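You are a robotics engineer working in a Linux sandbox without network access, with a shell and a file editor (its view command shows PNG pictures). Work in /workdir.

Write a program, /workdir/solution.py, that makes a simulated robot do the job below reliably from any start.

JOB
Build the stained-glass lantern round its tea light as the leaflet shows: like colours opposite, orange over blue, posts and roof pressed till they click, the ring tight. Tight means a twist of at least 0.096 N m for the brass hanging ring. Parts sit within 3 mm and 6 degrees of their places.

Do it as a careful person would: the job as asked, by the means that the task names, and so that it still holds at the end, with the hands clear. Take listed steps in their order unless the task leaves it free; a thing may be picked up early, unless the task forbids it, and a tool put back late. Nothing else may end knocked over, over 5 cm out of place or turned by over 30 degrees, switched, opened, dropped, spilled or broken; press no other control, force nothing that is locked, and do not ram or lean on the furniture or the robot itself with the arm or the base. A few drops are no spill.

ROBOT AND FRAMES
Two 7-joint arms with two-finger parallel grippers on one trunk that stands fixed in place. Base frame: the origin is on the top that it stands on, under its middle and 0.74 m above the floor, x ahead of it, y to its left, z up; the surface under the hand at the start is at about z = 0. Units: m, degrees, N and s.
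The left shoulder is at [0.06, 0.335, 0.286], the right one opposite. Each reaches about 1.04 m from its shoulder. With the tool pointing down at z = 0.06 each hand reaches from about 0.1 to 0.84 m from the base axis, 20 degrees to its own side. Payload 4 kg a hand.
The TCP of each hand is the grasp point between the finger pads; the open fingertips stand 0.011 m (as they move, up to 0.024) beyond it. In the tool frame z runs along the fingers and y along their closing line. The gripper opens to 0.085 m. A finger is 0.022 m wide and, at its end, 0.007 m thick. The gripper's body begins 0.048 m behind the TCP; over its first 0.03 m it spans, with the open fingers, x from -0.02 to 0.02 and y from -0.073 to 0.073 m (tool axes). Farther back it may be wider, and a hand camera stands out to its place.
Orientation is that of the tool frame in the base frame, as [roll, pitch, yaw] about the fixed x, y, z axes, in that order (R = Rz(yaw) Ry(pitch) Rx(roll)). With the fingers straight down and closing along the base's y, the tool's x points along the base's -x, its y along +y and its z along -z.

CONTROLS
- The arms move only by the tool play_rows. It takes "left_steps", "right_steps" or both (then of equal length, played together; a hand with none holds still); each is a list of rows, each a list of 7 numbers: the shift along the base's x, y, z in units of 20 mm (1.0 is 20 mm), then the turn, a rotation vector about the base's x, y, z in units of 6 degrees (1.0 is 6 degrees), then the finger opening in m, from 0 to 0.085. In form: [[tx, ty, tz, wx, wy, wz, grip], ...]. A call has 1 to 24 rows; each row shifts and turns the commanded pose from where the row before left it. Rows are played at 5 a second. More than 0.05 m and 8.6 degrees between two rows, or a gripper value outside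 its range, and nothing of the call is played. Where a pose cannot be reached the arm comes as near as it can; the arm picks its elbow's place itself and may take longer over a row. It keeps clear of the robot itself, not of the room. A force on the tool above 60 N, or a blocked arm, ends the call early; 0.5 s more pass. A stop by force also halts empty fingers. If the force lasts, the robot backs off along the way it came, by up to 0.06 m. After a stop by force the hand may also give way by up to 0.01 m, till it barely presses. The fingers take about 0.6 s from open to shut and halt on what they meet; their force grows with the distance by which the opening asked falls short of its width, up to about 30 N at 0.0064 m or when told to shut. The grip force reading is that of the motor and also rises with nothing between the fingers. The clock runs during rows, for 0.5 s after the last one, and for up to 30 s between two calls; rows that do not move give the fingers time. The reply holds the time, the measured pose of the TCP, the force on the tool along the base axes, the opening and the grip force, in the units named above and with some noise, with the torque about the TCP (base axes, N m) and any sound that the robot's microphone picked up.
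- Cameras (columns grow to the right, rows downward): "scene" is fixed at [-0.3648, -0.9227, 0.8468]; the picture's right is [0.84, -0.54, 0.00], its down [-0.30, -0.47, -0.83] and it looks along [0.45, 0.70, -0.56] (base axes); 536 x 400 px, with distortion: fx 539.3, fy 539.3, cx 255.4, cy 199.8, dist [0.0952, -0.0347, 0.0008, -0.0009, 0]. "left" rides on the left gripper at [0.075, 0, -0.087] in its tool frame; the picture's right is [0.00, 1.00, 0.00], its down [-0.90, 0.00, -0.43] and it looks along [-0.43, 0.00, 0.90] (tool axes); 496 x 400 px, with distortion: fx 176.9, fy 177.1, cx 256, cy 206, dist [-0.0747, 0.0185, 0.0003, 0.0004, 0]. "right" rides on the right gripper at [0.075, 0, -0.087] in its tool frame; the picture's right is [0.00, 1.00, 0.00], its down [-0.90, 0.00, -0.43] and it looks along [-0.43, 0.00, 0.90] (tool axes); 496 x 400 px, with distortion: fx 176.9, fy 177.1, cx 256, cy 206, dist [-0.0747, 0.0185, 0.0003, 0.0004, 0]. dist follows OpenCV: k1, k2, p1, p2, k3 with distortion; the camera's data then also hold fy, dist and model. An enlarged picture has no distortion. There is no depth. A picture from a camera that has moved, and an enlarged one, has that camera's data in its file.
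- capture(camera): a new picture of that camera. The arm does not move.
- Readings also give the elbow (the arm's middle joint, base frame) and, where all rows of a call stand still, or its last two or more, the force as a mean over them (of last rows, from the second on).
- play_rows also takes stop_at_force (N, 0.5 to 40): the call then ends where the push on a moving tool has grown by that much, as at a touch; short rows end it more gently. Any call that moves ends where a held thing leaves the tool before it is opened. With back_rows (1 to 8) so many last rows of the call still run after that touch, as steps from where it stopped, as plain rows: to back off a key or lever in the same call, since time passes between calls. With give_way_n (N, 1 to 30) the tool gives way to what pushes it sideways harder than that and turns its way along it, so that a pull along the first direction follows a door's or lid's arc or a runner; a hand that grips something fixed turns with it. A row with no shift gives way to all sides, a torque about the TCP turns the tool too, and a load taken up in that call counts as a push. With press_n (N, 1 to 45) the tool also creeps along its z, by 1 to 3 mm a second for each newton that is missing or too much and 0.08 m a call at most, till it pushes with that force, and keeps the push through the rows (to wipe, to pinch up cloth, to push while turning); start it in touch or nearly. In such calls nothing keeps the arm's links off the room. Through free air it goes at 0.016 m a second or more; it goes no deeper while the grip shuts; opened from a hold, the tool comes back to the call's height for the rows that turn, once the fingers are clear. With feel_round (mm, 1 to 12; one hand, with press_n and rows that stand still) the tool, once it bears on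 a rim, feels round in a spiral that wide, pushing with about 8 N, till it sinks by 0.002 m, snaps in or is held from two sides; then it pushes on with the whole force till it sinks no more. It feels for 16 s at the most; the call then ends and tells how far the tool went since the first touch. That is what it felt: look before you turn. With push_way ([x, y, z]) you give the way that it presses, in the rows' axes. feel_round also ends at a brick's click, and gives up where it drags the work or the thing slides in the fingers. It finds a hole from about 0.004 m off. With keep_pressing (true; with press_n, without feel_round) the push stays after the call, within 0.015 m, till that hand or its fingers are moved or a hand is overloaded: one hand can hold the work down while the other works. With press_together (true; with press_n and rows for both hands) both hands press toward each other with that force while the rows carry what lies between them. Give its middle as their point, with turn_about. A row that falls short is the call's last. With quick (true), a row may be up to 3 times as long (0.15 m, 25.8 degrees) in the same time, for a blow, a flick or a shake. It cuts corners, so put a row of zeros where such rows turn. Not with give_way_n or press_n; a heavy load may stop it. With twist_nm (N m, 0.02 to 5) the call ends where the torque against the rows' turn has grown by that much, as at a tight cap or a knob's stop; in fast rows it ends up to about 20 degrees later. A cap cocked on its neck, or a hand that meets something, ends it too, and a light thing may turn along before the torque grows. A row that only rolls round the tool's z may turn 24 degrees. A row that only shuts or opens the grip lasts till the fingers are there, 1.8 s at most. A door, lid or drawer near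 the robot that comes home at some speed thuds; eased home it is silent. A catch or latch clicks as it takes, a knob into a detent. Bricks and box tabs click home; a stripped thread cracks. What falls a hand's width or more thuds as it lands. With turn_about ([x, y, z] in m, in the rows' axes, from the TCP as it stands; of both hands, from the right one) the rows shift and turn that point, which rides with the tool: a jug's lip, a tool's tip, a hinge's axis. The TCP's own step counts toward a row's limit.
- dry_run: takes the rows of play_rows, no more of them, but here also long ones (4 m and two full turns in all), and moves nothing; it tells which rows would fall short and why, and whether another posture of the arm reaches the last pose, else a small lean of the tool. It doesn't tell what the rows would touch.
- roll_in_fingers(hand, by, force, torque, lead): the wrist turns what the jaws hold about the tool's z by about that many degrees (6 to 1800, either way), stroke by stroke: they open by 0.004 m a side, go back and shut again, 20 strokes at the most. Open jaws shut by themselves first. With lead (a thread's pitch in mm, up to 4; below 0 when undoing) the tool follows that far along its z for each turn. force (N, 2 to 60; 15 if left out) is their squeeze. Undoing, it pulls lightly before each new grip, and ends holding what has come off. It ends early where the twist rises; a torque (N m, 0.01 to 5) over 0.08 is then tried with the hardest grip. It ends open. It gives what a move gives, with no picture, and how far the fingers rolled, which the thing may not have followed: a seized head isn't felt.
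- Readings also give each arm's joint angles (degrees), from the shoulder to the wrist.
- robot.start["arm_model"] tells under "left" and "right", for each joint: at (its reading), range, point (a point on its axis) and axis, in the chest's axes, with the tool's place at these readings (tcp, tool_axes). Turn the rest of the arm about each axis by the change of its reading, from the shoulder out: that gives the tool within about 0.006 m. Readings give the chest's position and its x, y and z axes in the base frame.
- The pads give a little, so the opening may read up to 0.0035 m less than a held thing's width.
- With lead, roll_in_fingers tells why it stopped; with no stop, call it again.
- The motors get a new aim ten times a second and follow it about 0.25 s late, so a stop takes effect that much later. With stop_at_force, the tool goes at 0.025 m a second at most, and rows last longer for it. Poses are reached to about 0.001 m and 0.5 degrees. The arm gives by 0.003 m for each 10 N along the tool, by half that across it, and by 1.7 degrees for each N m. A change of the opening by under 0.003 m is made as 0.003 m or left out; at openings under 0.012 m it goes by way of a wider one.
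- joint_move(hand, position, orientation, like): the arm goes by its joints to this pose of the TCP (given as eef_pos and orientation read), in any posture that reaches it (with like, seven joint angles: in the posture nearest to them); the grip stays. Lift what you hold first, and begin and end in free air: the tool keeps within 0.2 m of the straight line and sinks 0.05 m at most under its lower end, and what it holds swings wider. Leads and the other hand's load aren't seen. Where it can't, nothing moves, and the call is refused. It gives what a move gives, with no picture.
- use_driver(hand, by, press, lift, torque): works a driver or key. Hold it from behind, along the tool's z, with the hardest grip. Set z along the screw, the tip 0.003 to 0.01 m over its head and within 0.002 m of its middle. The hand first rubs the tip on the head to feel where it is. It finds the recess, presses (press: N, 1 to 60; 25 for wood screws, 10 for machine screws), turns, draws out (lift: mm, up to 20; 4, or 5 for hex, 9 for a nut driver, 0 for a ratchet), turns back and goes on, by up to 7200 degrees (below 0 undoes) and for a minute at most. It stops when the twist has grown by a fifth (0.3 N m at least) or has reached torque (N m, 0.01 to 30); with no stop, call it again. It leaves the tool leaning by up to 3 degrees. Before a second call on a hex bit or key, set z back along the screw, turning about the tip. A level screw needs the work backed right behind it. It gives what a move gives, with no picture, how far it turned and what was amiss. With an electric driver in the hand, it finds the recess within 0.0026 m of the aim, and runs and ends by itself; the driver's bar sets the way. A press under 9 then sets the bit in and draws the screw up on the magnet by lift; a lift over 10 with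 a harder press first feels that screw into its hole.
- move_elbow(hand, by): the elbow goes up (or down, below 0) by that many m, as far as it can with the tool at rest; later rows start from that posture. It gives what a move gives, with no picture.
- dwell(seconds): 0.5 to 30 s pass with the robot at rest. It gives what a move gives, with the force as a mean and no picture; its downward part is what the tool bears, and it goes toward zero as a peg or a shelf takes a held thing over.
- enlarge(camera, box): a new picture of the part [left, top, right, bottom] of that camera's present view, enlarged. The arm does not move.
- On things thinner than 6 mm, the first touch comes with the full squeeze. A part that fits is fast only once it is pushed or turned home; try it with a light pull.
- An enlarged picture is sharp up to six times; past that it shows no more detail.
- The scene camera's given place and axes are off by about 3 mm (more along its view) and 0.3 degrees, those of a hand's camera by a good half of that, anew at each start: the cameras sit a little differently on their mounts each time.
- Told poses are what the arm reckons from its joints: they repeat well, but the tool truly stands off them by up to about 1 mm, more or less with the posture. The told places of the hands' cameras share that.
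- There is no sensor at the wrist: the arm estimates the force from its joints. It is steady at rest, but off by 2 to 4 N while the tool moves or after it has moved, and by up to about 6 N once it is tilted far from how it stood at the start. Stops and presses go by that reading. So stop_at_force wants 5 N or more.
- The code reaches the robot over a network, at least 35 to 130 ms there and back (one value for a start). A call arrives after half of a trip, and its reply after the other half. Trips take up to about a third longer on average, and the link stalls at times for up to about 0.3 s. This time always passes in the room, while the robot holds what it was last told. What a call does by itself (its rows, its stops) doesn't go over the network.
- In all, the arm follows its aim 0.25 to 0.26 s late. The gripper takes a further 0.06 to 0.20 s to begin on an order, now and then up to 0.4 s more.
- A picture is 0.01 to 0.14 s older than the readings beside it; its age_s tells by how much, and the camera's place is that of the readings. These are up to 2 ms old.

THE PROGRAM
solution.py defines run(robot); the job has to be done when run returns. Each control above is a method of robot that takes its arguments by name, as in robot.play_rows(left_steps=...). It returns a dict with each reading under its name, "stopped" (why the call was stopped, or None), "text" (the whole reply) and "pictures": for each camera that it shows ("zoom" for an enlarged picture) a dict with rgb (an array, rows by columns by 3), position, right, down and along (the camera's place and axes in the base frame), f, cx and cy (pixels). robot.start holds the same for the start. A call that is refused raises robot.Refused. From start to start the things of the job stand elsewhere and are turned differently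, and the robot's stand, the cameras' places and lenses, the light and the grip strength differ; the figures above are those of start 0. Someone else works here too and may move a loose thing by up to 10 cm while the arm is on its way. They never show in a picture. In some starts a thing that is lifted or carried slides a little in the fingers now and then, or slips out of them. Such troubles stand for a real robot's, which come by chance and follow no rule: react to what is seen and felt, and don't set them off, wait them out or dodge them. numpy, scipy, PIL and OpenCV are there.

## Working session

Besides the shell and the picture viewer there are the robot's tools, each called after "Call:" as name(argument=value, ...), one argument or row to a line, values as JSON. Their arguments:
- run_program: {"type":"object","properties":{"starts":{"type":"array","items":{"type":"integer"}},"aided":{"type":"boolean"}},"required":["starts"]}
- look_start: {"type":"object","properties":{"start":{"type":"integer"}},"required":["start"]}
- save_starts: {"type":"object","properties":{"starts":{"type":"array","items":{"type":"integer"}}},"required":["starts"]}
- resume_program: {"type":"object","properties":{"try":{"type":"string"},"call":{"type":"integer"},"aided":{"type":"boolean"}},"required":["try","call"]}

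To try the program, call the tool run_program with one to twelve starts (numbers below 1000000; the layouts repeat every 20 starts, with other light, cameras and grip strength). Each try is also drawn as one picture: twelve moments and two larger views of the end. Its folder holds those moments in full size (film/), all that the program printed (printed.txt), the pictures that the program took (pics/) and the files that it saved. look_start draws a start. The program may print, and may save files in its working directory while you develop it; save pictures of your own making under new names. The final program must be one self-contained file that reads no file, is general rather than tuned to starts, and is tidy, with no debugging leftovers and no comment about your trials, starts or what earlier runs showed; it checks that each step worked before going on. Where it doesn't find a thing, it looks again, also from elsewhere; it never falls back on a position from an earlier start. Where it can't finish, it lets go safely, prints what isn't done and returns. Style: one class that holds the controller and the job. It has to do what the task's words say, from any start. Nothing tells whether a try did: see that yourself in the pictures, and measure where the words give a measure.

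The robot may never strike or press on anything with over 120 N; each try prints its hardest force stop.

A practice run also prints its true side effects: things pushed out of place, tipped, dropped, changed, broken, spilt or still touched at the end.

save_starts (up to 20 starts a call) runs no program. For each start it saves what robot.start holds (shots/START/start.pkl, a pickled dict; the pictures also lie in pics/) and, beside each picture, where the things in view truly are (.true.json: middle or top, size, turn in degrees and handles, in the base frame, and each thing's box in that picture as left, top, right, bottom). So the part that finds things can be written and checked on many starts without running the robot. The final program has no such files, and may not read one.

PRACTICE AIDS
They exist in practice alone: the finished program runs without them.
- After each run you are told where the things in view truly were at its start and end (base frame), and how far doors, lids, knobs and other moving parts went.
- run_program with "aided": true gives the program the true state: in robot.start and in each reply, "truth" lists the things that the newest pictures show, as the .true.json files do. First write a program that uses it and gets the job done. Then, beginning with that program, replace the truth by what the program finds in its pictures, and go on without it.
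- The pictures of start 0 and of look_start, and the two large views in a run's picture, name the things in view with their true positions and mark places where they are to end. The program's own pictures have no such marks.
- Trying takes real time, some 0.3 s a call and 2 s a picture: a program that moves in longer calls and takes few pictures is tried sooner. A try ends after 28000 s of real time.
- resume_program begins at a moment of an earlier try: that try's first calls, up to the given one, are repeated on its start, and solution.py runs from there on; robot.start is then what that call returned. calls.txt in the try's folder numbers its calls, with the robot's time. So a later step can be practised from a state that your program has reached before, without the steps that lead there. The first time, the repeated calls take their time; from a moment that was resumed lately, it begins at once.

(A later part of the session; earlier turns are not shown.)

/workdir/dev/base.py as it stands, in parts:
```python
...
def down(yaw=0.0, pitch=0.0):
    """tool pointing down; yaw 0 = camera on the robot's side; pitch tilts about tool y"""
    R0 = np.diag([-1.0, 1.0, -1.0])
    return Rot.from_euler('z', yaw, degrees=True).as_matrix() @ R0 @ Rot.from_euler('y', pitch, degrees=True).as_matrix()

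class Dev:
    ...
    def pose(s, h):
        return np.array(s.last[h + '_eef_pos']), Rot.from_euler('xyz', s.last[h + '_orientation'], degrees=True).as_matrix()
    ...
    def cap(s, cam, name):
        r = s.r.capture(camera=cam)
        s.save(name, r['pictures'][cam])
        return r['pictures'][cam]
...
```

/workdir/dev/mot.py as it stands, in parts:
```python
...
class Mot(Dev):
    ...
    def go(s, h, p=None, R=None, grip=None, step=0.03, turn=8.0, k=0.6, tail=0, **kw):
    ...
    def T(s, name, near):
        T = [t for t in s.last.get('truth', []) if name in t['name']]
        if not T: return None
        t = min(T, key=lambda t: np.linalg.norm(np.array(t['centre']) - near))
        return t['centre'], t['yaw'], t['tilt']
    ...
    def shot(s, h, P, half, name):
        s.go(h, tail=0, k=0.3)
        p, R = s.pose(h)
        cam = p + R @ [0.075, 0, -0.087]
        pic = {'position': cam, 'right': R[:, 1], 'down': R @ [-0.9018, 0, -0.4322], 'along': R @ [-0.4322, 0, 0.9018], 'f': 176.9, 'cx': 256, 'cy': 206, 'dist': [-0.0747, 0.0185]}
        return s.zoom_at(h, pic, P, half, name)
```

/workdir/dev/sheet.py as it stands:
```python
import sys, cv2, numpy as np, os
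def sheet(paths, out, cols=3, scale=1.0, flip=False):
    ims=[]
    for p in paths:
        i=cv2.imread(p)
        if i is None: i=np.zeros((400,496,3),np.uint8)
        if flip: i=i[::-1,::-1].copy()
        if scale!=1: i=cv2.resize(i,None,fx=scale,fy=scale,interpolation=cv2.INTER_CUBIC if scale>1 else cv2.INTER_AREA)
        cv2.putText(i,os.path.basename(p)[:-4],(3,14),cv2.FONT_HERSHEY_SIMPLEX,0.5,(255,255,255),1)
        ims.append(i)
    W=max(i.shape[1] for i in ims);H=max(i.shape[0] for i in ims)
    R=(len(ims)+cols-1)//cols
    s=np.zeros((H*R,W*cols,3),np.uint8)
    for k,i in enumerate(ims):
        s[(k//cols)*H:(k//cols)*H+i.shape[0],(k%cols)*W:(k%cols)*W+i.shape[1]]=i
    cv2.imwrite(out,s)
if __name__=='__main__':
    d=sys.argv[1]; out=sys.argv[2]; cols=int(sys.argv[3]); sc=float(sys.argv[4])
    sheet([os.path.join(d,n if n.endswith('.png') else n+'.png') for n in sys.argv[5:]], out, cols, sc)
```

```bash
cd /workdir; grep -v -e "shut t" runs/007_start0/printed.txt | cut -c1-190 | sed -e 's/ T \[.*q / q /' -e 's/the force on the tool changed.*//' | head -150
```

```text
== tea
   grasp err [ 0.   0.2 -0.2]
    ([0.231, -0.05, 0.048], -90.0, 0)
   fine 3 [-0.2  0.1  0. ]
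   entry 0 0 -2.8 [-0.6, 0.5, -0.2]
   stopped stopped in row 1 (left hand): 
   down t 37.0 left [0.2309, -0.0502, 0.0595] [-180.0, -0.1, 179.8] F [-0.6, 0.8, 0.8] q [42.1, 40.8, -34.8, 110.1, 35.1, 40.3, 82.1] stop stopped in row
   z 28.7
    ([0.231, -0.05, 0.037], -90.0, 0)
== post0
   grasp err [0.4 0.  0.2]
    ([0.273, -0.008, 0.092], -90.0, 0)
   fine 2 [-0.2  0.2 -0.3]
   entry 0 0 -2.8 [2.5, 0.0, -0.1]
   stopped stopped in row 2 (right hand): 
   down t 78.5 right [0.2753, -0.0077, 0.1285] [179.9, -18.2, 179.8] F [2.1, -0.2, 1.8] q [11.8, 45.5, -55.8, 101.1, 23.2, 61.3, 105.6] stop stopped in r
   z 22.5
   z 22.5 [1.9, -0.4, 4.0]
   z 22.4 [1.7, -0.6, 6.4]
   z 22.4 [1.7, -0.9, 8.7]
   z 22.3 [1.5, -1.3, 11.2]
   z 22.3 [1.4, -1.8, 13.6]
   z 22.2 [0.9, -0.6, 15.5]
   z 22.1 [0.7, -1.7, 16.0]
   heard snap
   z 21.2 [0.0, -3.0, 17.5]
    ([0.272, -0.008, 0.077], -90.0, 0)
== post1
   grasp err [ 0.4 -0.4 -0.1]
    ([0.272, -0.092, 0.091], -90.0, 0)
   fine 1 [ 0.  -0.1 -0.4]
   entry 0 0 -2.2 [0.7, 2.0, 2.5]
   down t 120.4 right [0.2758, -0.0918, 0.1278] [-180.0, -18.1, 179.9] F [0.5, 1.7, 6.7] q [-1.9, 42.1, -60.2, 111.7, 24.7, 58.8, 110.2] stop None
   z 22.1
   z 22.0 [0.4, 0.7, 9.7]
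   z 22.0 [0.4, 1.0, 12.0]
   z 21.9 [0.5, 0.8, 14.6]
   heard snap
   z 21.1 [0.4, 0.1, 16.6]
    ([0.272, -0.092, 0.077], -90.0, 0)
== post2
   grasp err [ 0.4 -0.2  0.1]
    ([0.189, -0.009, 0.092], -90.0, 0)
   fine 1 [-0.   0.2 -0.3]
   entry 0 0 -3.5 [1.9, 0.0, -0.2]
   stopped stopped in row 2 (right hand): 
   down t 159.4 right [0.1914, -0.0074, 0.1282] [-179.8, -17.8, 179.5] F [1.2, -0.4, 1.2] q [17.9, 39.9, -55.9, 111.3, 19.7, 52.7, 97.8] stop stopped in
   z 22.3
   z 22.2 [-0.5, 0.2, 3.6]
   z 22.1 [0.0, -0.8, 5.8]
   z 22.1 [0.1, -1.3, 8.4]
   z 22.0 [-0.5, -0.2, 10.6]
   z 22.0 [0.0, -2.2, 13.0]
   heard snap
   z 21.1 [-1.8, -2.2, 14.3]
    ([0.189, -0.008, 0.077], -90.0, 0)
== post3
   grasp err [-0.5 -0.3 -0. ]
    ([0.272, -0.092, 0.077], -90.0, 0)
   fine 0 [-0.1 -0.1  0.6]
   entry 0 0 -3.6 [0.9, 1.6, 1.7]
   stopped stopped in row 2 (right hand): 
   down t 198.9 right [0.1907, -0.0922, 0.1279] [180.0, -18.0, -180.0] F [1.2, 1.7, 3.4] q [3.1, 35.2, -61.0, 123.0, 19.3, 49.2, 104.5] stop stopped in r
   z 22.1
   z 22.0 [1.3, 1.5, 5.9]
   z 22.0 [1.0, 1.0, 8.9]
   z 21.9 [1.0, 0.7, 11.7]
   z 22.0 [1.1, 0.1, 15.0]
   heard snap
   z 21.2 [1.1, 1.2, 14.3]
    ([0.189, -0.008, 0.077], -90.0, 0)
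== tall0
   grasp err [-0.6  0.   0.2]
    ([0.273, -0.05, 0.169], 90.0, 0)
   fine 3 [ 0.3 -0.   0.3]
   entry 0 0 -3.0 [-0.7, -0.5, -0.3]
   down t 252.3 left [0.2728, -0.0554, 0.0969] [-179.8, -18.1, -90.1] F [-2.4, 1.2, 7.7] q [35.7, 30.1, -24.2, 120.3, 6.4, 16.8, 28.8] stop None
   z 28.9
    ([0.273, -0.05, 0.059], 90.0, 0)
== tall1
   grasp err [0.3 0.2 0.1]
    ([0.189, -0.05, 0.169], 90.0, 0)
   fine 1 [ 0.   0.3 -0.1]
   entry 0 0 -2.8 [0.0, 0.7, 1.3]
   stopped stopped in row 2 (left hand): 
   down t 293.7 left [0.1887, -0.054, 0.0969] [-179.6, -17.8, -90.1] F [-0.9, 1.3, 1.7] q [49.4, 26.0, -21.8, 127.9, 15.3, 11.5, 7.7] stop stopped in ro
   z 29.0
    ([0.189, -0.05, 0.059], 90.0, 0)
== tall2
   grasp err [-0.1 -0.3 -0.5]
    ([0.231, -0.092, 0.17], 0.0, 0)
   fine 1 [-0.1  0.   0.9]
   heard pop
   entry 0 0 -2.8 [-0.7, -0.2, -1.3]
   stopped stopped in row 2 (left hand): 
   down t 334.9 left [0.2263, -0.0923, 0.0961] [-179.9, -17.9, -180.0] F [-0.4, 1.7, 2.3] q [30.3, 50.5, -48.6, 92.8, 22.3, 57.9, 98.2] stop stopped in r
   z 28.8
    ([0.231, -0.092, 0.059], 0.0, 0)
== tall3
   grasp err [-0.3 -0.1  0.4]
    ([0.231, -0.008, 0.169], 0.0, 0)
   fine 1 [-0.  -0.1  0.1]
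   heard pop
   entry 0 0 -3.4 [-1.0, 0.4, -0.4]
   stopped stopped in row 2 (left hand): 
   down t 375.4 left [0.2261, -0.0085, 0.0972] [-179.9, -17.9, 179.9] F [-0.6, 0.7, 1.4] q [19.6, 45.2, -51.2, 106.8, 22.5, 52.1, 101.1] stop stopped in
   z 29.0
    ([0.231, -0.008, 0.059], 0.0, 0)
== bar0
   grasp err [ 0.4 -0.1 -0.2]
    ([0.273, -0.05, 0.141], 90.0, 1)
   fine 3 [-0.3 -0.4 -0.1]
   entry 0 0 -2.9 [-1.8, 0.4, 0.2]
   stopped stopped in row 11 (left hand): 
   down t 417.7 left [0.2734, -0.0528, 0.107] [179.9, -22.0, -89.6] F [-0.7, 1.2, 1.6] q [31.6, 28.5, -26.2, 123.2, -3.6, 12.8, 40.0] stop stopped in row
   z 84.9
    ([0.273, -0.049, 0.09], 90.0, 0)
== bar1
   grasp err [-0.1  0.3  0.2]
    ([0.189, -0.05, 0.141], 90.0, 0)
   fine 2 [-0.2 -0.  -0.2]
   entry 0 0 -2.9 [-1.3, 0.0, 1.4]
   down t 457.6 left [0.1888, -0.0533, 0.1073] [-179.9, -22.1, -90.2] F [-1.8, 0.5, 4.2] q [47.2, 23.9, -21.5, 131.2, -4.2, 6.2, 28.8] stop None
   z 84.8
    ([0.189, -0.05, 0.09], 90.0, 0)
== bar2
   grasp err [-0.1  0.  -0.4]
    ([0.232, -0.092, 0.142], 0.0, 0)
   fine 2 [-0.   0.3 -0.4]
   entry 0 0 -1.3 [0.1, 0.6, 1.6]
   fine 1 [-0.2  0.2  0.7]
   entry 0.6 0 -1.5 [0.4, 0.1, 4.1]
   fine 3 [-0.   0.5  0.8]
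   entry -0.6 0 -3.5 [0.3, -0.2, 0.6]
   down t 518.5 left [0.2273, -0.0927, 0.1065] [-179.7, -21.8, 179.8] F [-0.1, 1.7, 3.3] q [30.2, 50.0, -45.7, 90.3, 15.3, 60.4, 105.1] stop None
   z 84.6
    ([0.231, -0.092, 0.09], 0.0, 0)
== bar3
   grasp err [-0.2 -0.3  0.3]
    ([0.232, -0.008, 0.142], 0.0, 1)
   fine 0 [-0.2 -0.2 -0.5]
   entry 0 0 -2.8 [-0.7, 1.2, 0.2]
   down t 554.2 left [0.2276, -0.0085, 0.107] [-179.9, -21.9, 179.6] F [-0.3, 0.2, 5.6] q [18.3, 46.0, -50.7, 103.9, 17.7, 55.8, 106.7] stop None
   z 84.4
    ([0.231, -0.008, 0.09], 0.0, 0)
== short0
   grasp err [-0.2 -0.2  0.1]
    ([0.273, -0.05, 0.16], -90.0, 0)
   fine 1 [0.1 0.  0.8]
   entry 0 0 -3.1 [1.9, 0.7, 2.0]
```

View /workdir/runs/007_start0/film.png

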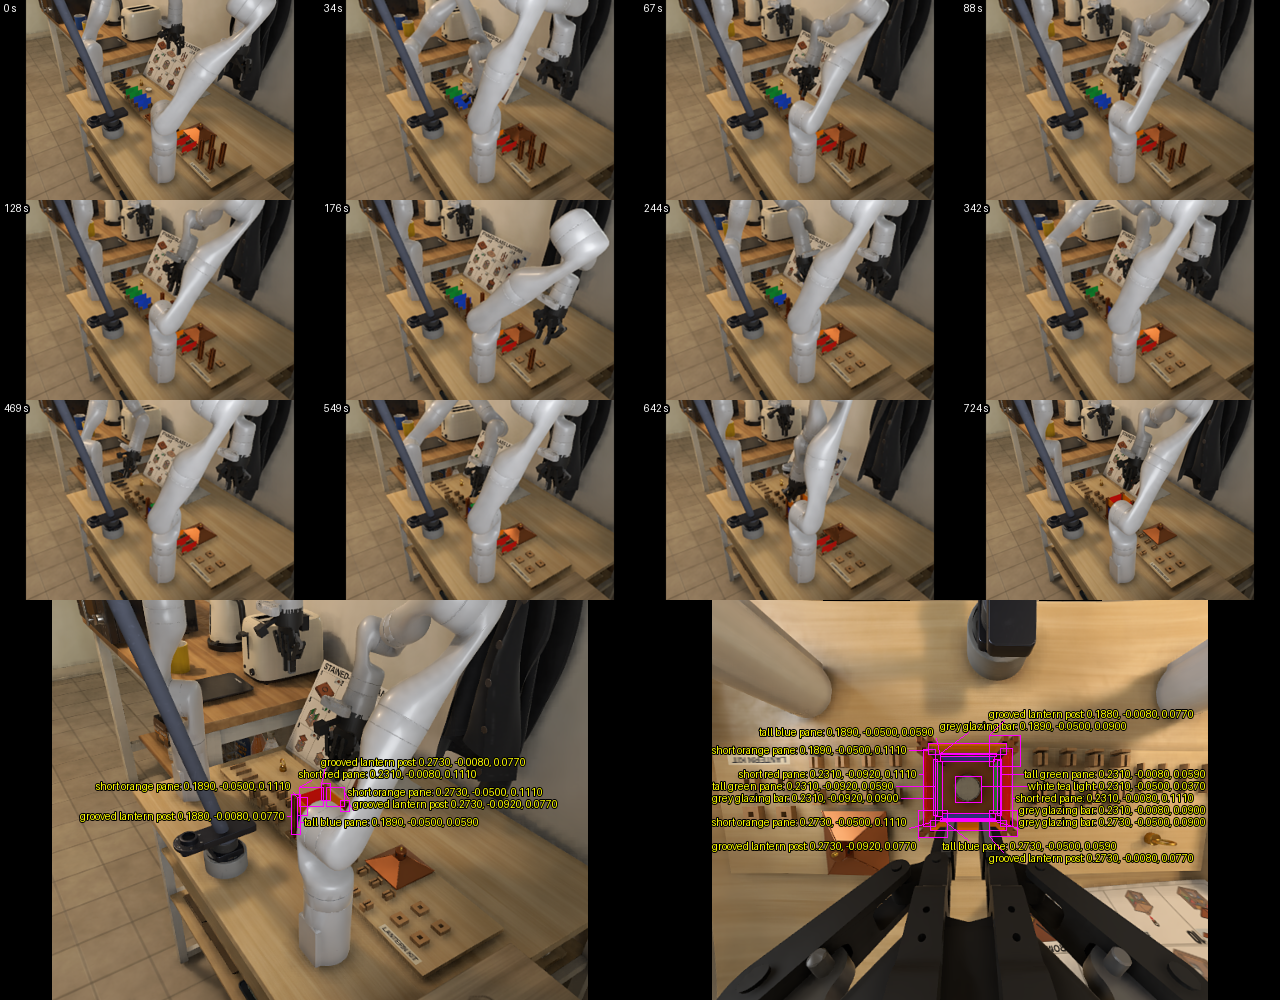

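```bash
cd /workdir; ls -l --time-style=full-iso runs/007_start0/ | awk '{print $7,$9}' | sort | sed -n '2p;$p'; ls -l --time-style=full-iso solution.py; python3 dev/sheet.py runs/007_start0 pics/a.png 4 1 tea_over post1_view post3_over post3_after tall0_look tall0_view tall0_over tall2_view tall2_over tall3_after bar2_look bar2_over; grep -n enlarge runs/007_start0/calls.txt | awk '{printf "%s ", $2"@"$1}' | sed 's/@[0-9]*:/@/g'
```

```text
00:00:00.000000000 calls.txt
20:43:17.916404346 film
-rw-r--r-- 1 agent agent 9568 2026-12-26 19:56:13.952579487 +0000 solution.py
8.7@8 20.2@18 23.6@22 44.2@45 52.8@52 64.2@62 67.4@66 90.6@94 96.3@99 108.5@109 111.9@113 129.4@134 134.9@139 147.1@149 150.7@153 170.5@176 176.2@181 188.3@191 192.1@195 209.2@214 218.9@221 230.9@231 233.7@235 258.8@259 264.6@264 276.5@274 279.3@278 300.4@296 306.2@301 317.5@311 320.3@315 341.5@333 346.7@338 358.1@348 361.0@352 381.9@370 387.7@375 399.7@385 402.3@389 423.9@412 430.0@417 441.8@427 444.6@431 463.9@451 470.0@456 482.2@466 485.1@470 524.8@514 531.4@519 543.6@529 546.2@533 560.3@547 570.3@554 582.2@564 585.0@568 602.1@585 608.2@590 620.3@600 623.2@604 644.8@627 650.7@632 663.5@642 666.3@646 682.7@663 688.2@668 699.6@678 702.4@682 723.7@705 
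```

View /workdir/pics/a.png

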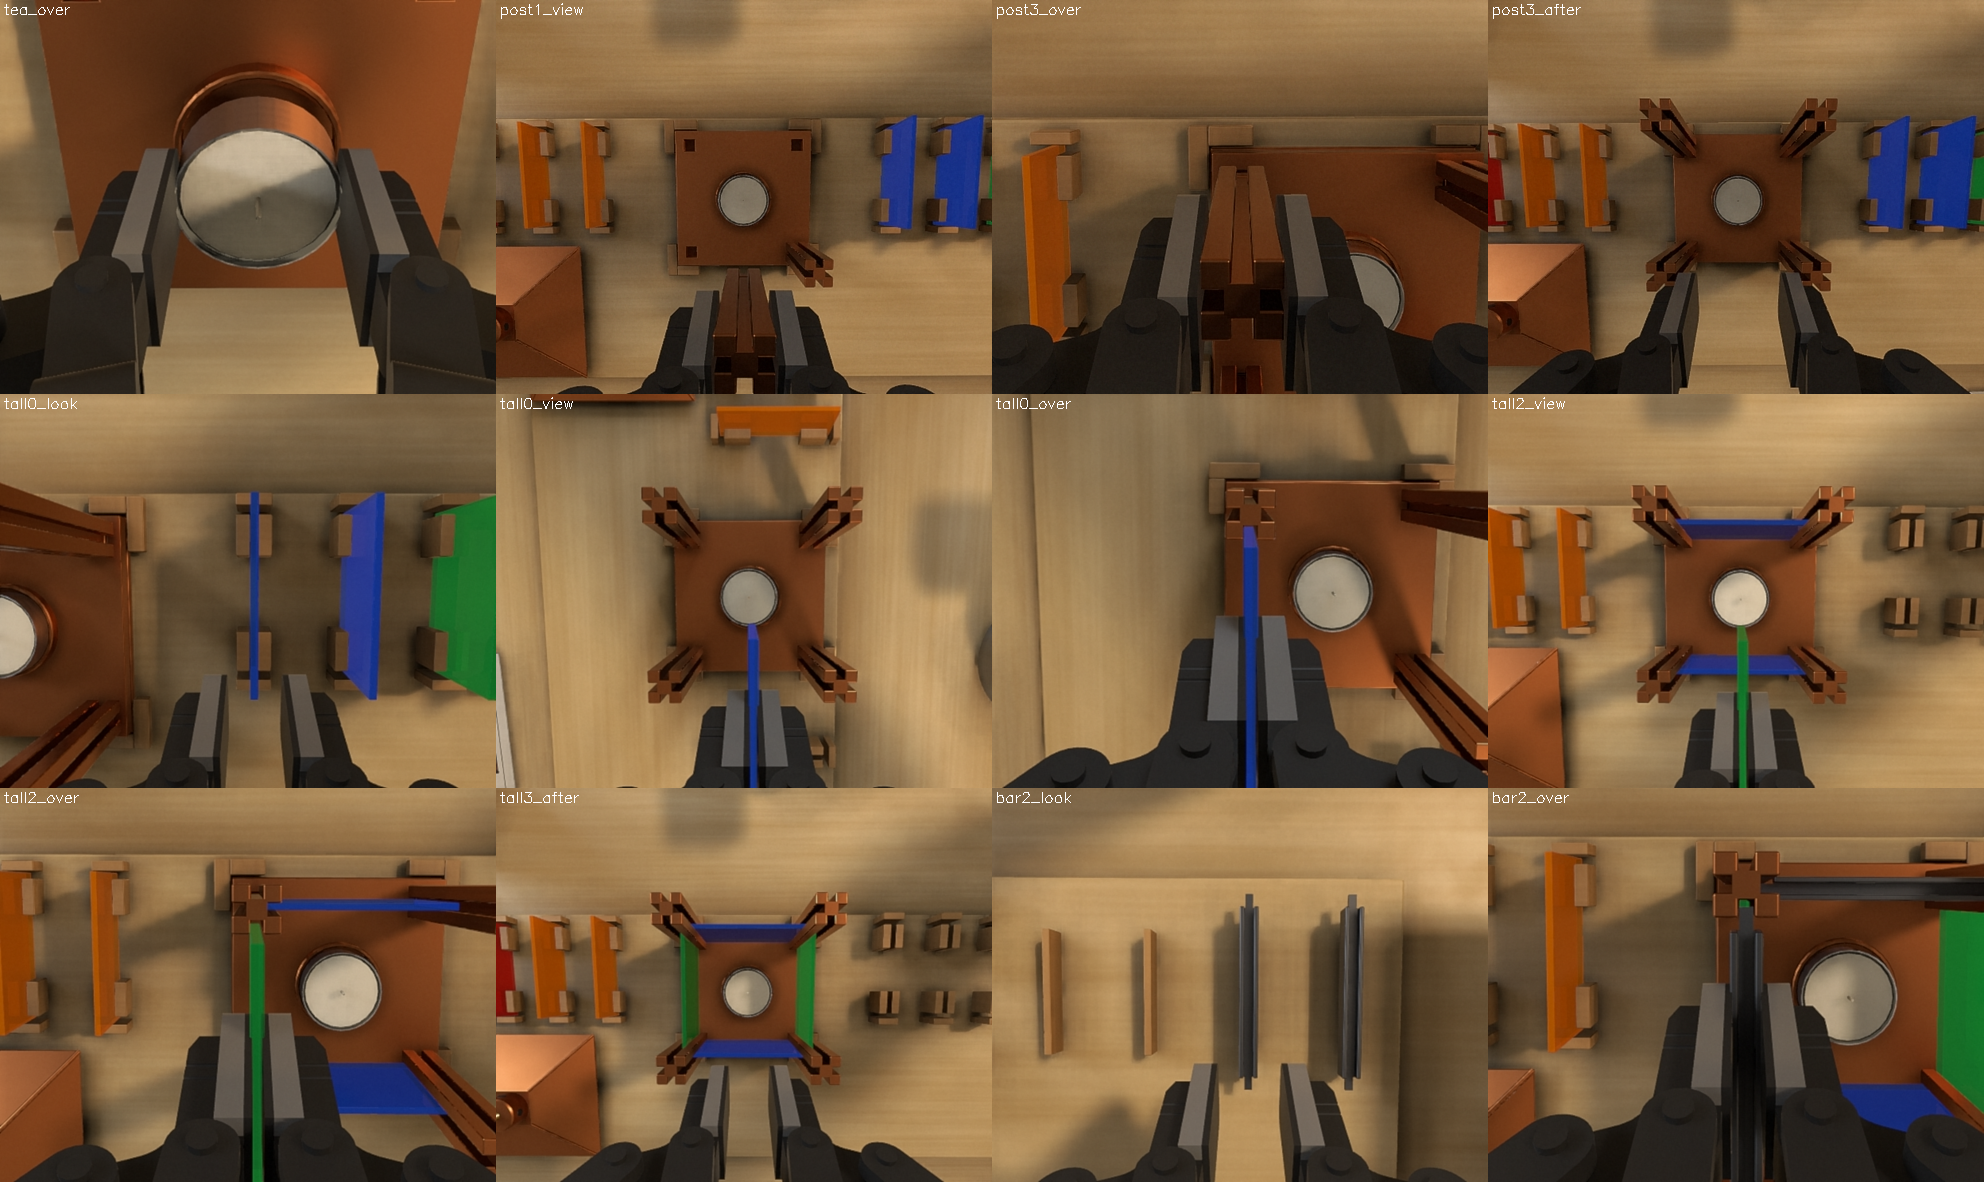

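```bash
cd /workdir; for r in runs/00[3-7]*; do echo $r; stat -c '%n %y | %w' $r $r/solution.py $r/printed.txt $r/film; done; stat -c '%n %y' dev/*; sed -n '186,200p;290,305p' runs/007_start0/calls.txt
```

```text
runs/003_start0
runs/003_start0 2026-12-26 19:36:09.192234421 +0000 | 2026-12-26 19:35:19.648232332 +0000
runs/003_start0/solution.py 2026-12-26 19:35:19.655230634 +0000 | 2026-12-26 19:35:19.652232332 +0000
runs/003_start0/printed.txt 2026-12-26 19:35:56.404608379 +0000 | 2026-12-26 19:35:20.174814316 +0000
runs/003_start0/film 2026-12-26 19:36:09.180234421 +0000 | 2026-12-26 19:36:09.176234421 +0000
runs/004_start0
runs/004_start0 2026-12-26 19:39:43.916243478 +0000 | 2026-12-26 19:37:40.892238289 +0000
runs/004_start0/solution.py 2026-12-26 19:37:40.905885084 +0000 | 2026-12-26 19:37:40.900238289 +0000
runs/004_start0/printed.txt 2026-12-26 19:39:24.201398397 +0000 | 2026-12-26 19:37:41.496238315 +0000
runs/004_start0/film 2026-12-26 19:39:43.900243477 +0000 | 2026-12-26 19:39:43.896243477 +0000
runs/005_start0
runs/005_start0 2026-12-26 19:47:43.352263700 +0000 | 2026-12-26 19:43:53.852254020 +0000
runs/005_start0/solution.py 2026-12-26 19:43:53.859995272 +0000 | 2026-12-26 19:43:53.856254020 +0000
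runs/005_start0/printed.txt 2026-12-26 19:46:09.654526209 +0000 | 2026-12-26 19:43:54.462554683 +0000
runs/005_start0/film 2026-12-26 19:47:43.340263699 +0000 | 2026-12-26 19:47:43.340263699 +0000
runs/006_start0
runs/006_start0 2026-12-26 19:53:54.924279372 +0000 | 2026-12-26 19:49:12.200267447 +0000
runs/006_start0/solution.py 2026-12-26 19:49:12.206641631 +0000 | 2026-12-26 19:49:12.204267447 +0000
runs/006_start0/printed.txt 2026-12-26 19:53:32.628395369 +0000 | 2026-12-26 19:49:12.732515457 +0000
runs/006_start0/film 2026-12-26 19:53:54.908279371 +0000 | 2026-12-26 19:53:54.908279371 +0000
runs/007_start0
runs/007_start0 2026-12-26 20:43:17.992404349 +0000 | 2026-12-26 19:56:59.692287165 +0000
runs/007_start0/solution.py 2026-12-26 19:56:59.696287165 +0000 | 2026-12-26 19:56:59.692287165 +0000
runs/007_start0/printed.txt 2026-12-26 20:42:13.417088508 +0000 | 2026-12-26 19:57:00.209644442 +0000
runs/007_start0/film 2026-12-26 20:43:17.916404346 +0000 | 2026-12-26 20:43:17.916404346 +0000
dev/base.py 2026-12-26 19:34:23.137163159 +0000
dev/e1.py 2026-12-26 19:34:23.138902070 +0000
dev/e2.py 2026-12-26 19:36:43.576235872 +0000
dev/e3.py 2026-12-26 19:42:59.024154420 +0000
dev/e4.py 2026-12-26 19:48:18.292265174 +0000
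dev/e5.py 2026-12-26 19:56:13.948285236 +0000
dev/geo.py 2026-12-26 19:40:18.064197353 +0000
dev/mot.py 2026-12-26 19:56:13.944285236 +0000
dev/sheet.py 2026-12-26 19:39:58.264244083 +0000
186 181.2 s play_rows
187 182.8 s play_rows
188 184.2 s play_rows
189 187.5 s play_rows
190 188.3 s play_rows
191 188.3 s enlarge
192 189.7 s play_rows
193 191.3 s play_rows
194 192.0 s play_rows
195 192.1 s enlarge
196 192.9 s play_rows
197 193.7 s play_rows
198 194.5 s play_rows
199 195.2 s play_rows
200 196.2 s play_rows
290 294.5 s play_rows
291 295.9 s play_rows
292 297.2 s play_rows
293 298.4 s play_rows
294 299.6 s play_rows
295 300.3 s play_rows
296 300.4 s enlarge
297 301.2 s play_rows
298 304.2 s play_rows
299 305.3 s play_rows
300 306.1 s play_rows
301 306.2 s enlarge
302 307.1 s play_rows
303 308.5 s play_rows
304 309.3 s play_rows
305 310.1 s play_rows
```

```bash
cd /workdir && cat > dev/e6.py <<'EOF'
C = np.array([0.231, -0.05, 0.029])
def log(d, h, tag=''):
    L = d.last
    print(tag, 't', L['t'], np.round(np.array(L[h + '_eef_pos']) * 1000, 1), L[h + '_orientation'], 'F', L[h + '_wrist_force'], 'T', L[h + '_torque'], 'op', L[h + '_opening'], 'q7', L[h + '_joint angles'][6], L.get('heard') or '')
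def run(robot):
    d = Mot(robot)
    h = 'right'
    R = down(0, 0)
    # side push on the post at (0.273, -0.092), towards +x
    d.go(h, [0.248, -0.092, 0.19], R, grip=0.0)
    d.go(h, [0.251, -0.092, 0.150], R)
    for i in range(9):
        d.go(h, [0.253 + 0.0006 * i, -0.092, 0.150], k=0); log(d, h, 'push')
        if d.last.get('heard'): break
    d.go(h, d.aim[h][0] + [0.0006, 0, 0], k=0); log(d, h, 'push')
    d.shot(h, [0.273, -0.092, 0.133], 40, 'pushed'); print(d.T('post', np.array([0.273, -0.092, 0.077])))
    d.go(h, [0.249, -0.092, 0.150], k=0); log(d, h, 'back')
    d.go(h, [0.249, -0.092, 0.165]); log(d, h, 'up')
    d.shot(h, [0.273, -0.092, 0.133], 40, 'freed'); print(d.T('post', np.array([0.273, -0.092, 0.077])))
    d.go(h, [0.273, -0.092, 0.160])
    for i in range(7):
        d.go(h, [0.273, -0.092, 0.158 - 0.0016 * i], k=0); log(d, h, 'press')
    d.go(h, [0.273, -0.092, 0.17], k=0); log(d, h, 'up')
    # roof
    d.go(h, [0.324, -0.24, 0.18], R, grip=0.045)
    d.go(h, [0.324, -0.24, 0.11], R)
    d.shot(h, [0.324, -0.24, 0.03], 100, 'roof_look')
    d.go(h, [0.324, -0.24, 0.077], R, step=0.012); d.go(h, [0.324, -0.24, 0.074], R); log(d, h, 'at')
    d.go(h, grip=0.0, k=0); log(d, h, 'shut')
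    d.go(h, [0.324, -0.24, 0.10], step=0.01); log(d, h, 'lift')
    d.go(h, [0.324, -0.24, 0.22]); log(d, h, 'lift')
    d.go(h, [0.34, -0.05, 0.22])
    d.cap(h, 'roof_view')
    d.go(h, [0.231, -0.05, 0.205])
    d.cap(h, 'roof_over')
    d.go('left', [0.33, 0.16, 0.2], down(0, 0)); 
    d.go('left', [0.33, 0.16, 0.13], Rot.from_euler('x', -25, degrees=True).as_matrix() @ down(0, 0)); log(d, 'left')
    d.shot('left', [0.231, -0.05, 0.14], 70, 'roof_side')
    for i in range(9):
        d.go(h, [0.231, -0.05, 0.202 - 0.001 * i]); 
    log(d, h, 'roof')
    for i in range(14):
        d.go(h, d.aim[h][0] - [0, 0, 0.0015], k=0); log(d, h, 'roof')
        if d.last.get('heard') or d.last[h + '_wrist_force'][2] > 35: break
    d.shot('left', [0.231, -0.05, 0.14], 70, 'roof_side2')
    p = d.pose(h)[0]
    d.go(h, p); d.go(h, grip=0.045); log(d, h, 'open')
    d.go(h, p + [0, 0, 0.05]); d.shot(h, [0.231, -0.05, 0.14], 90, 'roof_after')
    d.go(h, [0.38, -0.33, 0.30])
    h = 'left'
    d.go(h, [0.32, 0.28, 0.13], down(90, 0), grip=0.045)
    d.go(h, [0.32, 0.28, 0.08]); log(d, h)
    d.shot(h, [0.32, 0.28, 0.035], 34, 'ring_look')
    d.go(h, [0.32, 0.28, 0.047], step=0.012); d.go(h, [0.32, 0.28, 0.044]); log(d, h, 'at')
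    d.go(h, grip=0.0, k=0); log(d, h, 'shut')
    d.go(h, [0.32, 0.28, 0.24]); log(d, h, 'lift')
    d.go(h, [0.231, -0.05, 0.24]); log(d, h)
    d.shot(h, [0.231, -0.05, 0.2], 40, 'ring_over')
EOF
cat dev/base.py dev/mot.py dev/e6.py > solution.py; (sleep 120; ps aux --sort=-%cpu | head -5 > /tmp/ps.txt) > /dev/null 2>&1 &
```

```text
(no output)
```

Call:
resume_program(
  try="runs/007_start0",
  call=195,
  aided=true,
)

```text
start 0: the program ran to its end; ended at 269 s after 84 calls; force stops 0; side effects: gl ring is still touched; picture: runs/008_start0/film.png
truly, at the start (base frame, m): white tea light middle [0.32, 0.2, 0.023], turned -90.0 degrees; tall blue pane middle [0.213, 0.065, 0.045], turned 0.0 degrees; grey glazing bar middle [0.213, 0.245, 0.028], turned 0.0 degrees; short orange pane middle [0.213, -0.165, 0.035], turned 0.0 degrees; tall blue pane middle [0.213, 0.11, 0.045], turned 0.0 degrees; grey glazing bar middle [0.213, 0.285, 0.028], turned 0.0 degrees; short orange pane middle [0.213, -0.21, 0.035], turned 0.0 degrees; tall green pane middle [0.213, 0.155, 0.045], turned 0.0 degrees; grey glazing bar middle [0.213, 0.325, 0.028], turned 0.0 degrees; short red pane middle [0.213, -0.255, 0.035], turned 0.0 degrees; tall green pane middle [0.213, 0.2, 0.045], turned 0.0 degrees; grey glazing bar middle [0.213, 0.365, 0.028], turned 0.0 degrees; short red pane middle [0.213, -0.3, 0.035], turned 0.0 degrees; grooved lantern post middle [0.273, -0.365, 0.073], turned -90.0 degrees; grooved lantern post middle [0.273, -0.425, 0.073], turned -90.0 degrees; grooved lantern post middle [0.217, -0.365, 0.073], turned -90.0 degrees
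truly, at the end (base frame, m): white tea light middle [0.232, -0.05, 0.037], turned -90.0 degrees; tall blue pane middle [0.213, 0.065, 0.045], turned 0.0 degrees; grey glazing bar middle [0.213, 0.245, 0.028], turned 0.0 degrees; short orange pane middle [0.213, -0.165, 0.035], turned 0.0 degrees; tall blue pane middle [0.213, 0.11, 0.045], turned 0.0 degrees; grey glazing bar middle [0.213, 0.285, 0.028], turned 0.0 degrees; short orange pane middle [0.213, -0.21, 0.035], turned 0.0 degrees; tall green pane middle [0.213, 0.155, 0.045], turned 0.0 degrees; grey glazing bar middle [0.213, 0.325, 0.028], turned 0.0 degrees; short red pane middle [0.213, -0.255, 0.035], turned 0.0 degrees; tall green pane middle [0.213, 0.2, 0.045], turned 0.0 degrees; grey glazing bar middle [0.213, 0.365, 0.028], turned 0.0 degrees; short red pane middle [0.213, -0.3, 0.035], turned 0.0 degrees; grooved lantern post middle [0.273, -0.092, 0.077], turned -88.0 degrees; grooved lantern post middle [0.189, -0.008, 0.077], turned -90.0 degrees; grooved lantern post middle [0.239, -0.143, 0.023], turned -2.0 degrees
4, -179.9] F [0.1, 0.9, -3.7] T [-0.3, 0.11, -0.06] op 0.026 q7 119.4 
lift t 222.8 [ 323.8 -239.6  219.4] [180.0, 0.1, -179.9] F [-0.4, -0.5, 0.5] T [0.03, -0.07, 0.09] op 0.026 q7 142.6 
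 t 229.8 [329.8 160.  129.9] [-155.0, 0.1, -180.0] F [-1.8, 0.3, 0.7] T [0.33, -0.24, 0.01] op 0.0557 q7 161.6 
roof t 237.6 [231.1 -50.2 193.6] [180.0, 0.1, -179.9] F [-0.3, 0.6, 0.3] T [-0.12, 0.01, 0.15] op 0.026 q7 95.5 
roof t 238.4 [231.4 -50.  192.1] [180.0, 0.1, -179.9] F [-0.3, 0.9, -0.5] T [-0.14, -0.01, 0.14] op 0.026 q7 95.3 
roof t 239.1 [230.9 -50.1 190.8] [180.0, 0.1, -179.9] F [-1.0, 1.1, -0.5] T [-0.17, -0.08, 0.16] op 0.026 q7 95.1 
roof t 239.9 [231.  -50.2 189.3] [180.0, 0.1, -179.9] F [-1.3, 1.7, -0.9] T [-0.12, -0.15, 0.1] op 0.026 q7 95.0 
roof t 240.7 [231.  -50.2 188. ] [180.0, 0.1, -179.9] F [-1.5, 1.2, -0.5] T [-0.07, -0.21, 0.08] op 0.026 q7 94.7 
roof t 241.4 [231.1 -50.1 187.9] [179.9, 0.2, -179.9] F [-1.4, 0.3, 3.3] T [-0.05, -0.2, 0.09] op 0.026 q7 94.7 
roof t 242.2 [231.1 -50.  187.9] [180.0, 0.2, -179.9] F [-1.7, -0.2, 6.0] T [-0.07, -0.17, 0.09] op 0.026 q7 94.7 
roof t 243.0 [231.2 -49.9 187.8] [180.0, 0.2, -179.9] F [-2.1, -1.6, 11.4] T [-0.07, -0.14, 0.09] op 0.026 q7 94.6 
roof t 243.8 [231.2 -49.8 187.7] [180.0, 0.2, -179.9] F [-2.6, -2.0, 14.3] T [-0.11, -0.18, 0.1] op 0.026 q7 94.6 
roof t 244.6 [231.2 -49.6 187.7] [180.0, 0.2, -179.9] F [-2.6, -2.5, 17.0] T [-0.14, -0.12, 0.09] op 0.026 q7 94.5 
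roof t 245.3 [231.2 -49.5 187.6] [180.0, 0.2, -179.9] F [-3.6, -1.5, 21.7] T [-0.16, -0.1, 0.09] op 0.026 q7 94.5 
roof t 246.1 [231.2 -49.4 187.5] [-179.9, 0.2, -179.9] F [-4.0, -1.7, 24.0] T [-0.23, -0.1, 0.09] op 0.026 q7 94.4 
   heard snap, snap
roof t 246.9 [230.9 -49.5 186.8] [180.0, 0.2, -179.9] F [-4.7, -4.2, 27.9] T [-0.22, 0.04, 0.07] op 0.026 q7 94.4 snap, snap
open t 249.9 [230.9 -49.6 186.8] [179.9, 0.2, -179.9] F [-1.0, 1.2, 0.4] T [-0.17, -0.1, 0.07] op 0.0451 q7 94.5 
 t 258.7 [320.2 279.9  80.1] [179.8, -0.2, -90.1] F [1.2, 2.6, 0.9] T [-0.06, 0.18, 0.05] op 0.0449 q7 65.8 
at t 261.5 [320.5 280.8  44.4] [179.9, -0.2, -90.2] F [1.6, 2.3, 1.7] T [-0.14, 0.07, -0.1] op 0.0444 q7 62.1 
shut t 263.2 [320.4 280.8  44.3] [179.9, -0.2, -90.2] F [1.9, 2.2, 1.6] T [-0.24, 0.11, -0.02] op 0.0209 q7 62.1 
lift t 265.1 [319.5 280.2 239.9] [179.9, -0.2, -90.1] F [0.5, 0.2, -0.4] T [0.05, -0.14, -0.03] op 0.0209 q7 80.3 
 t 268.1 [231.7 -50.4 239.4] [-180.0, -0.1, -90.1] F [-0.4, 2.4, -1.1] T [-0.35, -0.06, -0.28] op 0.0209 q7 9.2
```

```bash
cd /workdir; cat /tmp/ps.txt | cut -c1-200; head -32 runs/008_start0/printed.txt | cut -c1-170; python3 dev/sheet.py runs/008_start0 pics/a.png 3 1 pushed freed roof_look roof_view roof_side roof_side2 roof_after ring_look ring_over
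```

```text
USER       PID %CPU %MEM    VSZ   RSS TTY      STAT START   TIME COMMAND
root         1  0.2  0.3  64748 12708 ?        S<Ll 19:23   0:12 /process_api --firecracker-init --addr 0.0.0.0:2024 --max-ws-buffer-size 32768 --block-local-connections --log-vsock-port 5002 --contro
root      1603  0.1  0.0      0     0 ?        I    20:47   0:00 [kdamond.0]
   heard pop
push t 195.2 [253.2 -92.1 150.4] [180.0, -0.4, -180.0] F [-3.4, 1.0, 2.0] T [-0.34, 0.18, -0.02] op 0.0161 q7 98.3 
push t 196.2 [253.7 -92.1 150.3] [180.0, -0.4, -180.0] F [-3.4, 1.1, 2.0] T [-0.38, 0.16, 0.01] op 0.0161 q7 98.3 
push t 196.9 [254.  -91.7 150.1] [180.0, -0.4, -180.0] F [-3.5, 1.0, 2.0] T [-0.38, 0.15, 0.01] op 0.0161 q7 98.3 
push t 197.7 [254.5 -91.6 150.1] [-179.9, -0.4, -180.0] F [-3.5, 1.0, 1.8] T [-0.39, 0.15, 0.0] op 0.0161 q7 98.3 
push t 198.5 [256.1 -91.9 150.2] [180.0, -0.4, 179.9] F [-3.4, 1.4, 2.0] T [-0.39, 0.15, 0.01] op 0.0161 q7 98.6 
push t 199.2 [256.  -91.9 150.1] [180.0, -0.4, -180.0] F [-3.2, 1.7, 1.6] T [-0.41, 0.16, 0.01] op 0.0161 q7 98.5 
push t 200.0 [256.6 -91.8 150. ] [180.0, -0.4, 179.9] F [-3.2, 1.2, 1.9] T [-0.43, 0.2, 0.02] op 0.0161 q7 98.6 
push t 200.8 [256.6 -91.7 150.1] [180.0, -0.4, 179.9] F [-3.1, 1.1, 1.6] T [-0.4, 0.17, 0.02] op 0.0161 q7 98.5 
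push t 201.5 [258.3 -92.  149.9] [180.0, -0.4, -180.0] F [-3.5, 1.6, 2.5] T [-0.47, 0.16, 0.01] op 0.0161 q7 98.8 
push t 202.3 [258.3 -92.  149.9] [179.9, -0.4, -180.0] F [-3.3, 1.6, 2.3] T [-0.46, 0.19, 0.01] op 0.0161 q7 98.8 
([0.278, -0.09, 0.079], -90.0, 6)
back t 203.9 [249.6 -91.7 150.6] [179.9, 0.2, -179.9] F [0.9, 0.1, 1.3] T [-0.04, 0.21, 0.02] op 0.0161 q7 97.4 
up t 204.7 [249.9 -92.5 165.9] [179.9, 0.1, 179.9] F [-0.8, 0.1, -0.7] T [-0.09, -0.05, -0.09] op 0.0161 q7 100.0 
([0.272, -0.092, 0.078], -91.0, 0)
press t 207.1 [273.  -91.9 158.6] [179.9, -0.4, -180.0] F [-3.3, 0.0, 3.9] T [-0.2, 0.28, -0.01] op 0.0161 q7 101.7 
press t 207.8 [273.5 -91.7 156.7] [180.0, -0.3, -179.9] F [-2.7, -0.4, 4.2] T [-0.21, 0.16, 0.04] op 0.0161 q7 101.3 
press t 208.6 [273.2 -92.  155. ] [179.9, -0.3, -179.9] F [-2.2, 0.0, 3.7] T [-0.12, 0.24, 0.07] op 0.0161 q7 101.1 
press t 209.4 [273.3 -91.6 153.7] [180.0, -0.3, -179.9] F [-2.2, 0.2, 3.2] T [-0.19, 0.48, 0.08] op 0.0161 q7 100.8 
press t 210.1 [273.1 -91.9 152.2] [179.9, -0.2, -179.9] F [-2.4, 0.8, 4.1] T [-0.19, 0.44, 0.11] op 0.0161 q7 100.6 
press t 210.9 [273.3 -91.6 150.7] [180.0, -0.3, -179.9] F [-3.1, 0.3, 4.3] T [-0.14, 0.39, 0.06] op 0.0161 q7 100.4 
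press t 211.7 [273.1 -91.7 149.1] [179.9, -0.2, -179.9] F [-2.9, 0.7, 4.2] T [-0.09, 0.34, 0.08] op 0.0161 q7 100.1 
up t 212.4 [273.  -91.8 169.7] [-180.0, 0.0, 180.0] F [0.2, 0.1, -0.2] T [-0.18, 0.47, -0.1] op 0.0161 q7 102.8 
at t 218.5 [ 323.5 -240.    74.1] [-179.8, 0.1, -180.0] F [2.5, 1.3, 2.3] T [-0.24, 0.27, 0.14] op 0.0451 q7 113.2 
shut t 220.2 [ 323.8 -240.5   74.5] [179.9, 0.3, -179.9] F [1.7, -0.2, 3.8] T [-0.24, 0.39, -0.05] op 0.026 q7 113.5 
lift t 221.5 [ 323.8 -240.3  100.6] [179.8, 0.4, -179.9] F [0.1, 0.9, -3.7] T [-0.3, 0.11, -0.06] op 0.026 q7 119.4 
lift t 222.8 [ 323.8 -239.6  219.4] [180.0, 0.1, -179.9] F [-0.4, -0.5, 0.5] T [0.03, -0.07, 0.09] op 0.026 q7 142.6 
 t 229.8 [329.8 160.  129.9] [-155.0, 0.1, -180.0] F [-1.8, 0.3, 0.7] T [0.33, -0.24, 0.01] op 0.0557 q7 161.6 
roof t 237.6 [231.1 -50.2 193.6] [180.0, 0.1, -179.9] F [-0.3, 0.6, 0.3] T [-0.12, 0.01, 0.15] op 0.026 q7 95.5 
roof t 238.4 [231.4 -50.  192.1] [180.0, 0.1, -179.9] F [-0.3, 0.9, -0.5] T [-0.14, -0.01, 0.14] op 0.026 q7 95.3 
roof t 239.1 [230.9 -50.1 190.8] [180.0, 0.1, -179.9] F [-1.0, 1.1, -0.5] T [-0.17, -0.08, 0.16] op 0.026 q7 95.1 
roof t 239.9 [231.  -50.2 189.3] [180.0, 0.1, -179.9] F [-1.3, 1.7, -0.9] T [-0.12, -0.15, 0.1] op 0.026 q7 95.0 
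```

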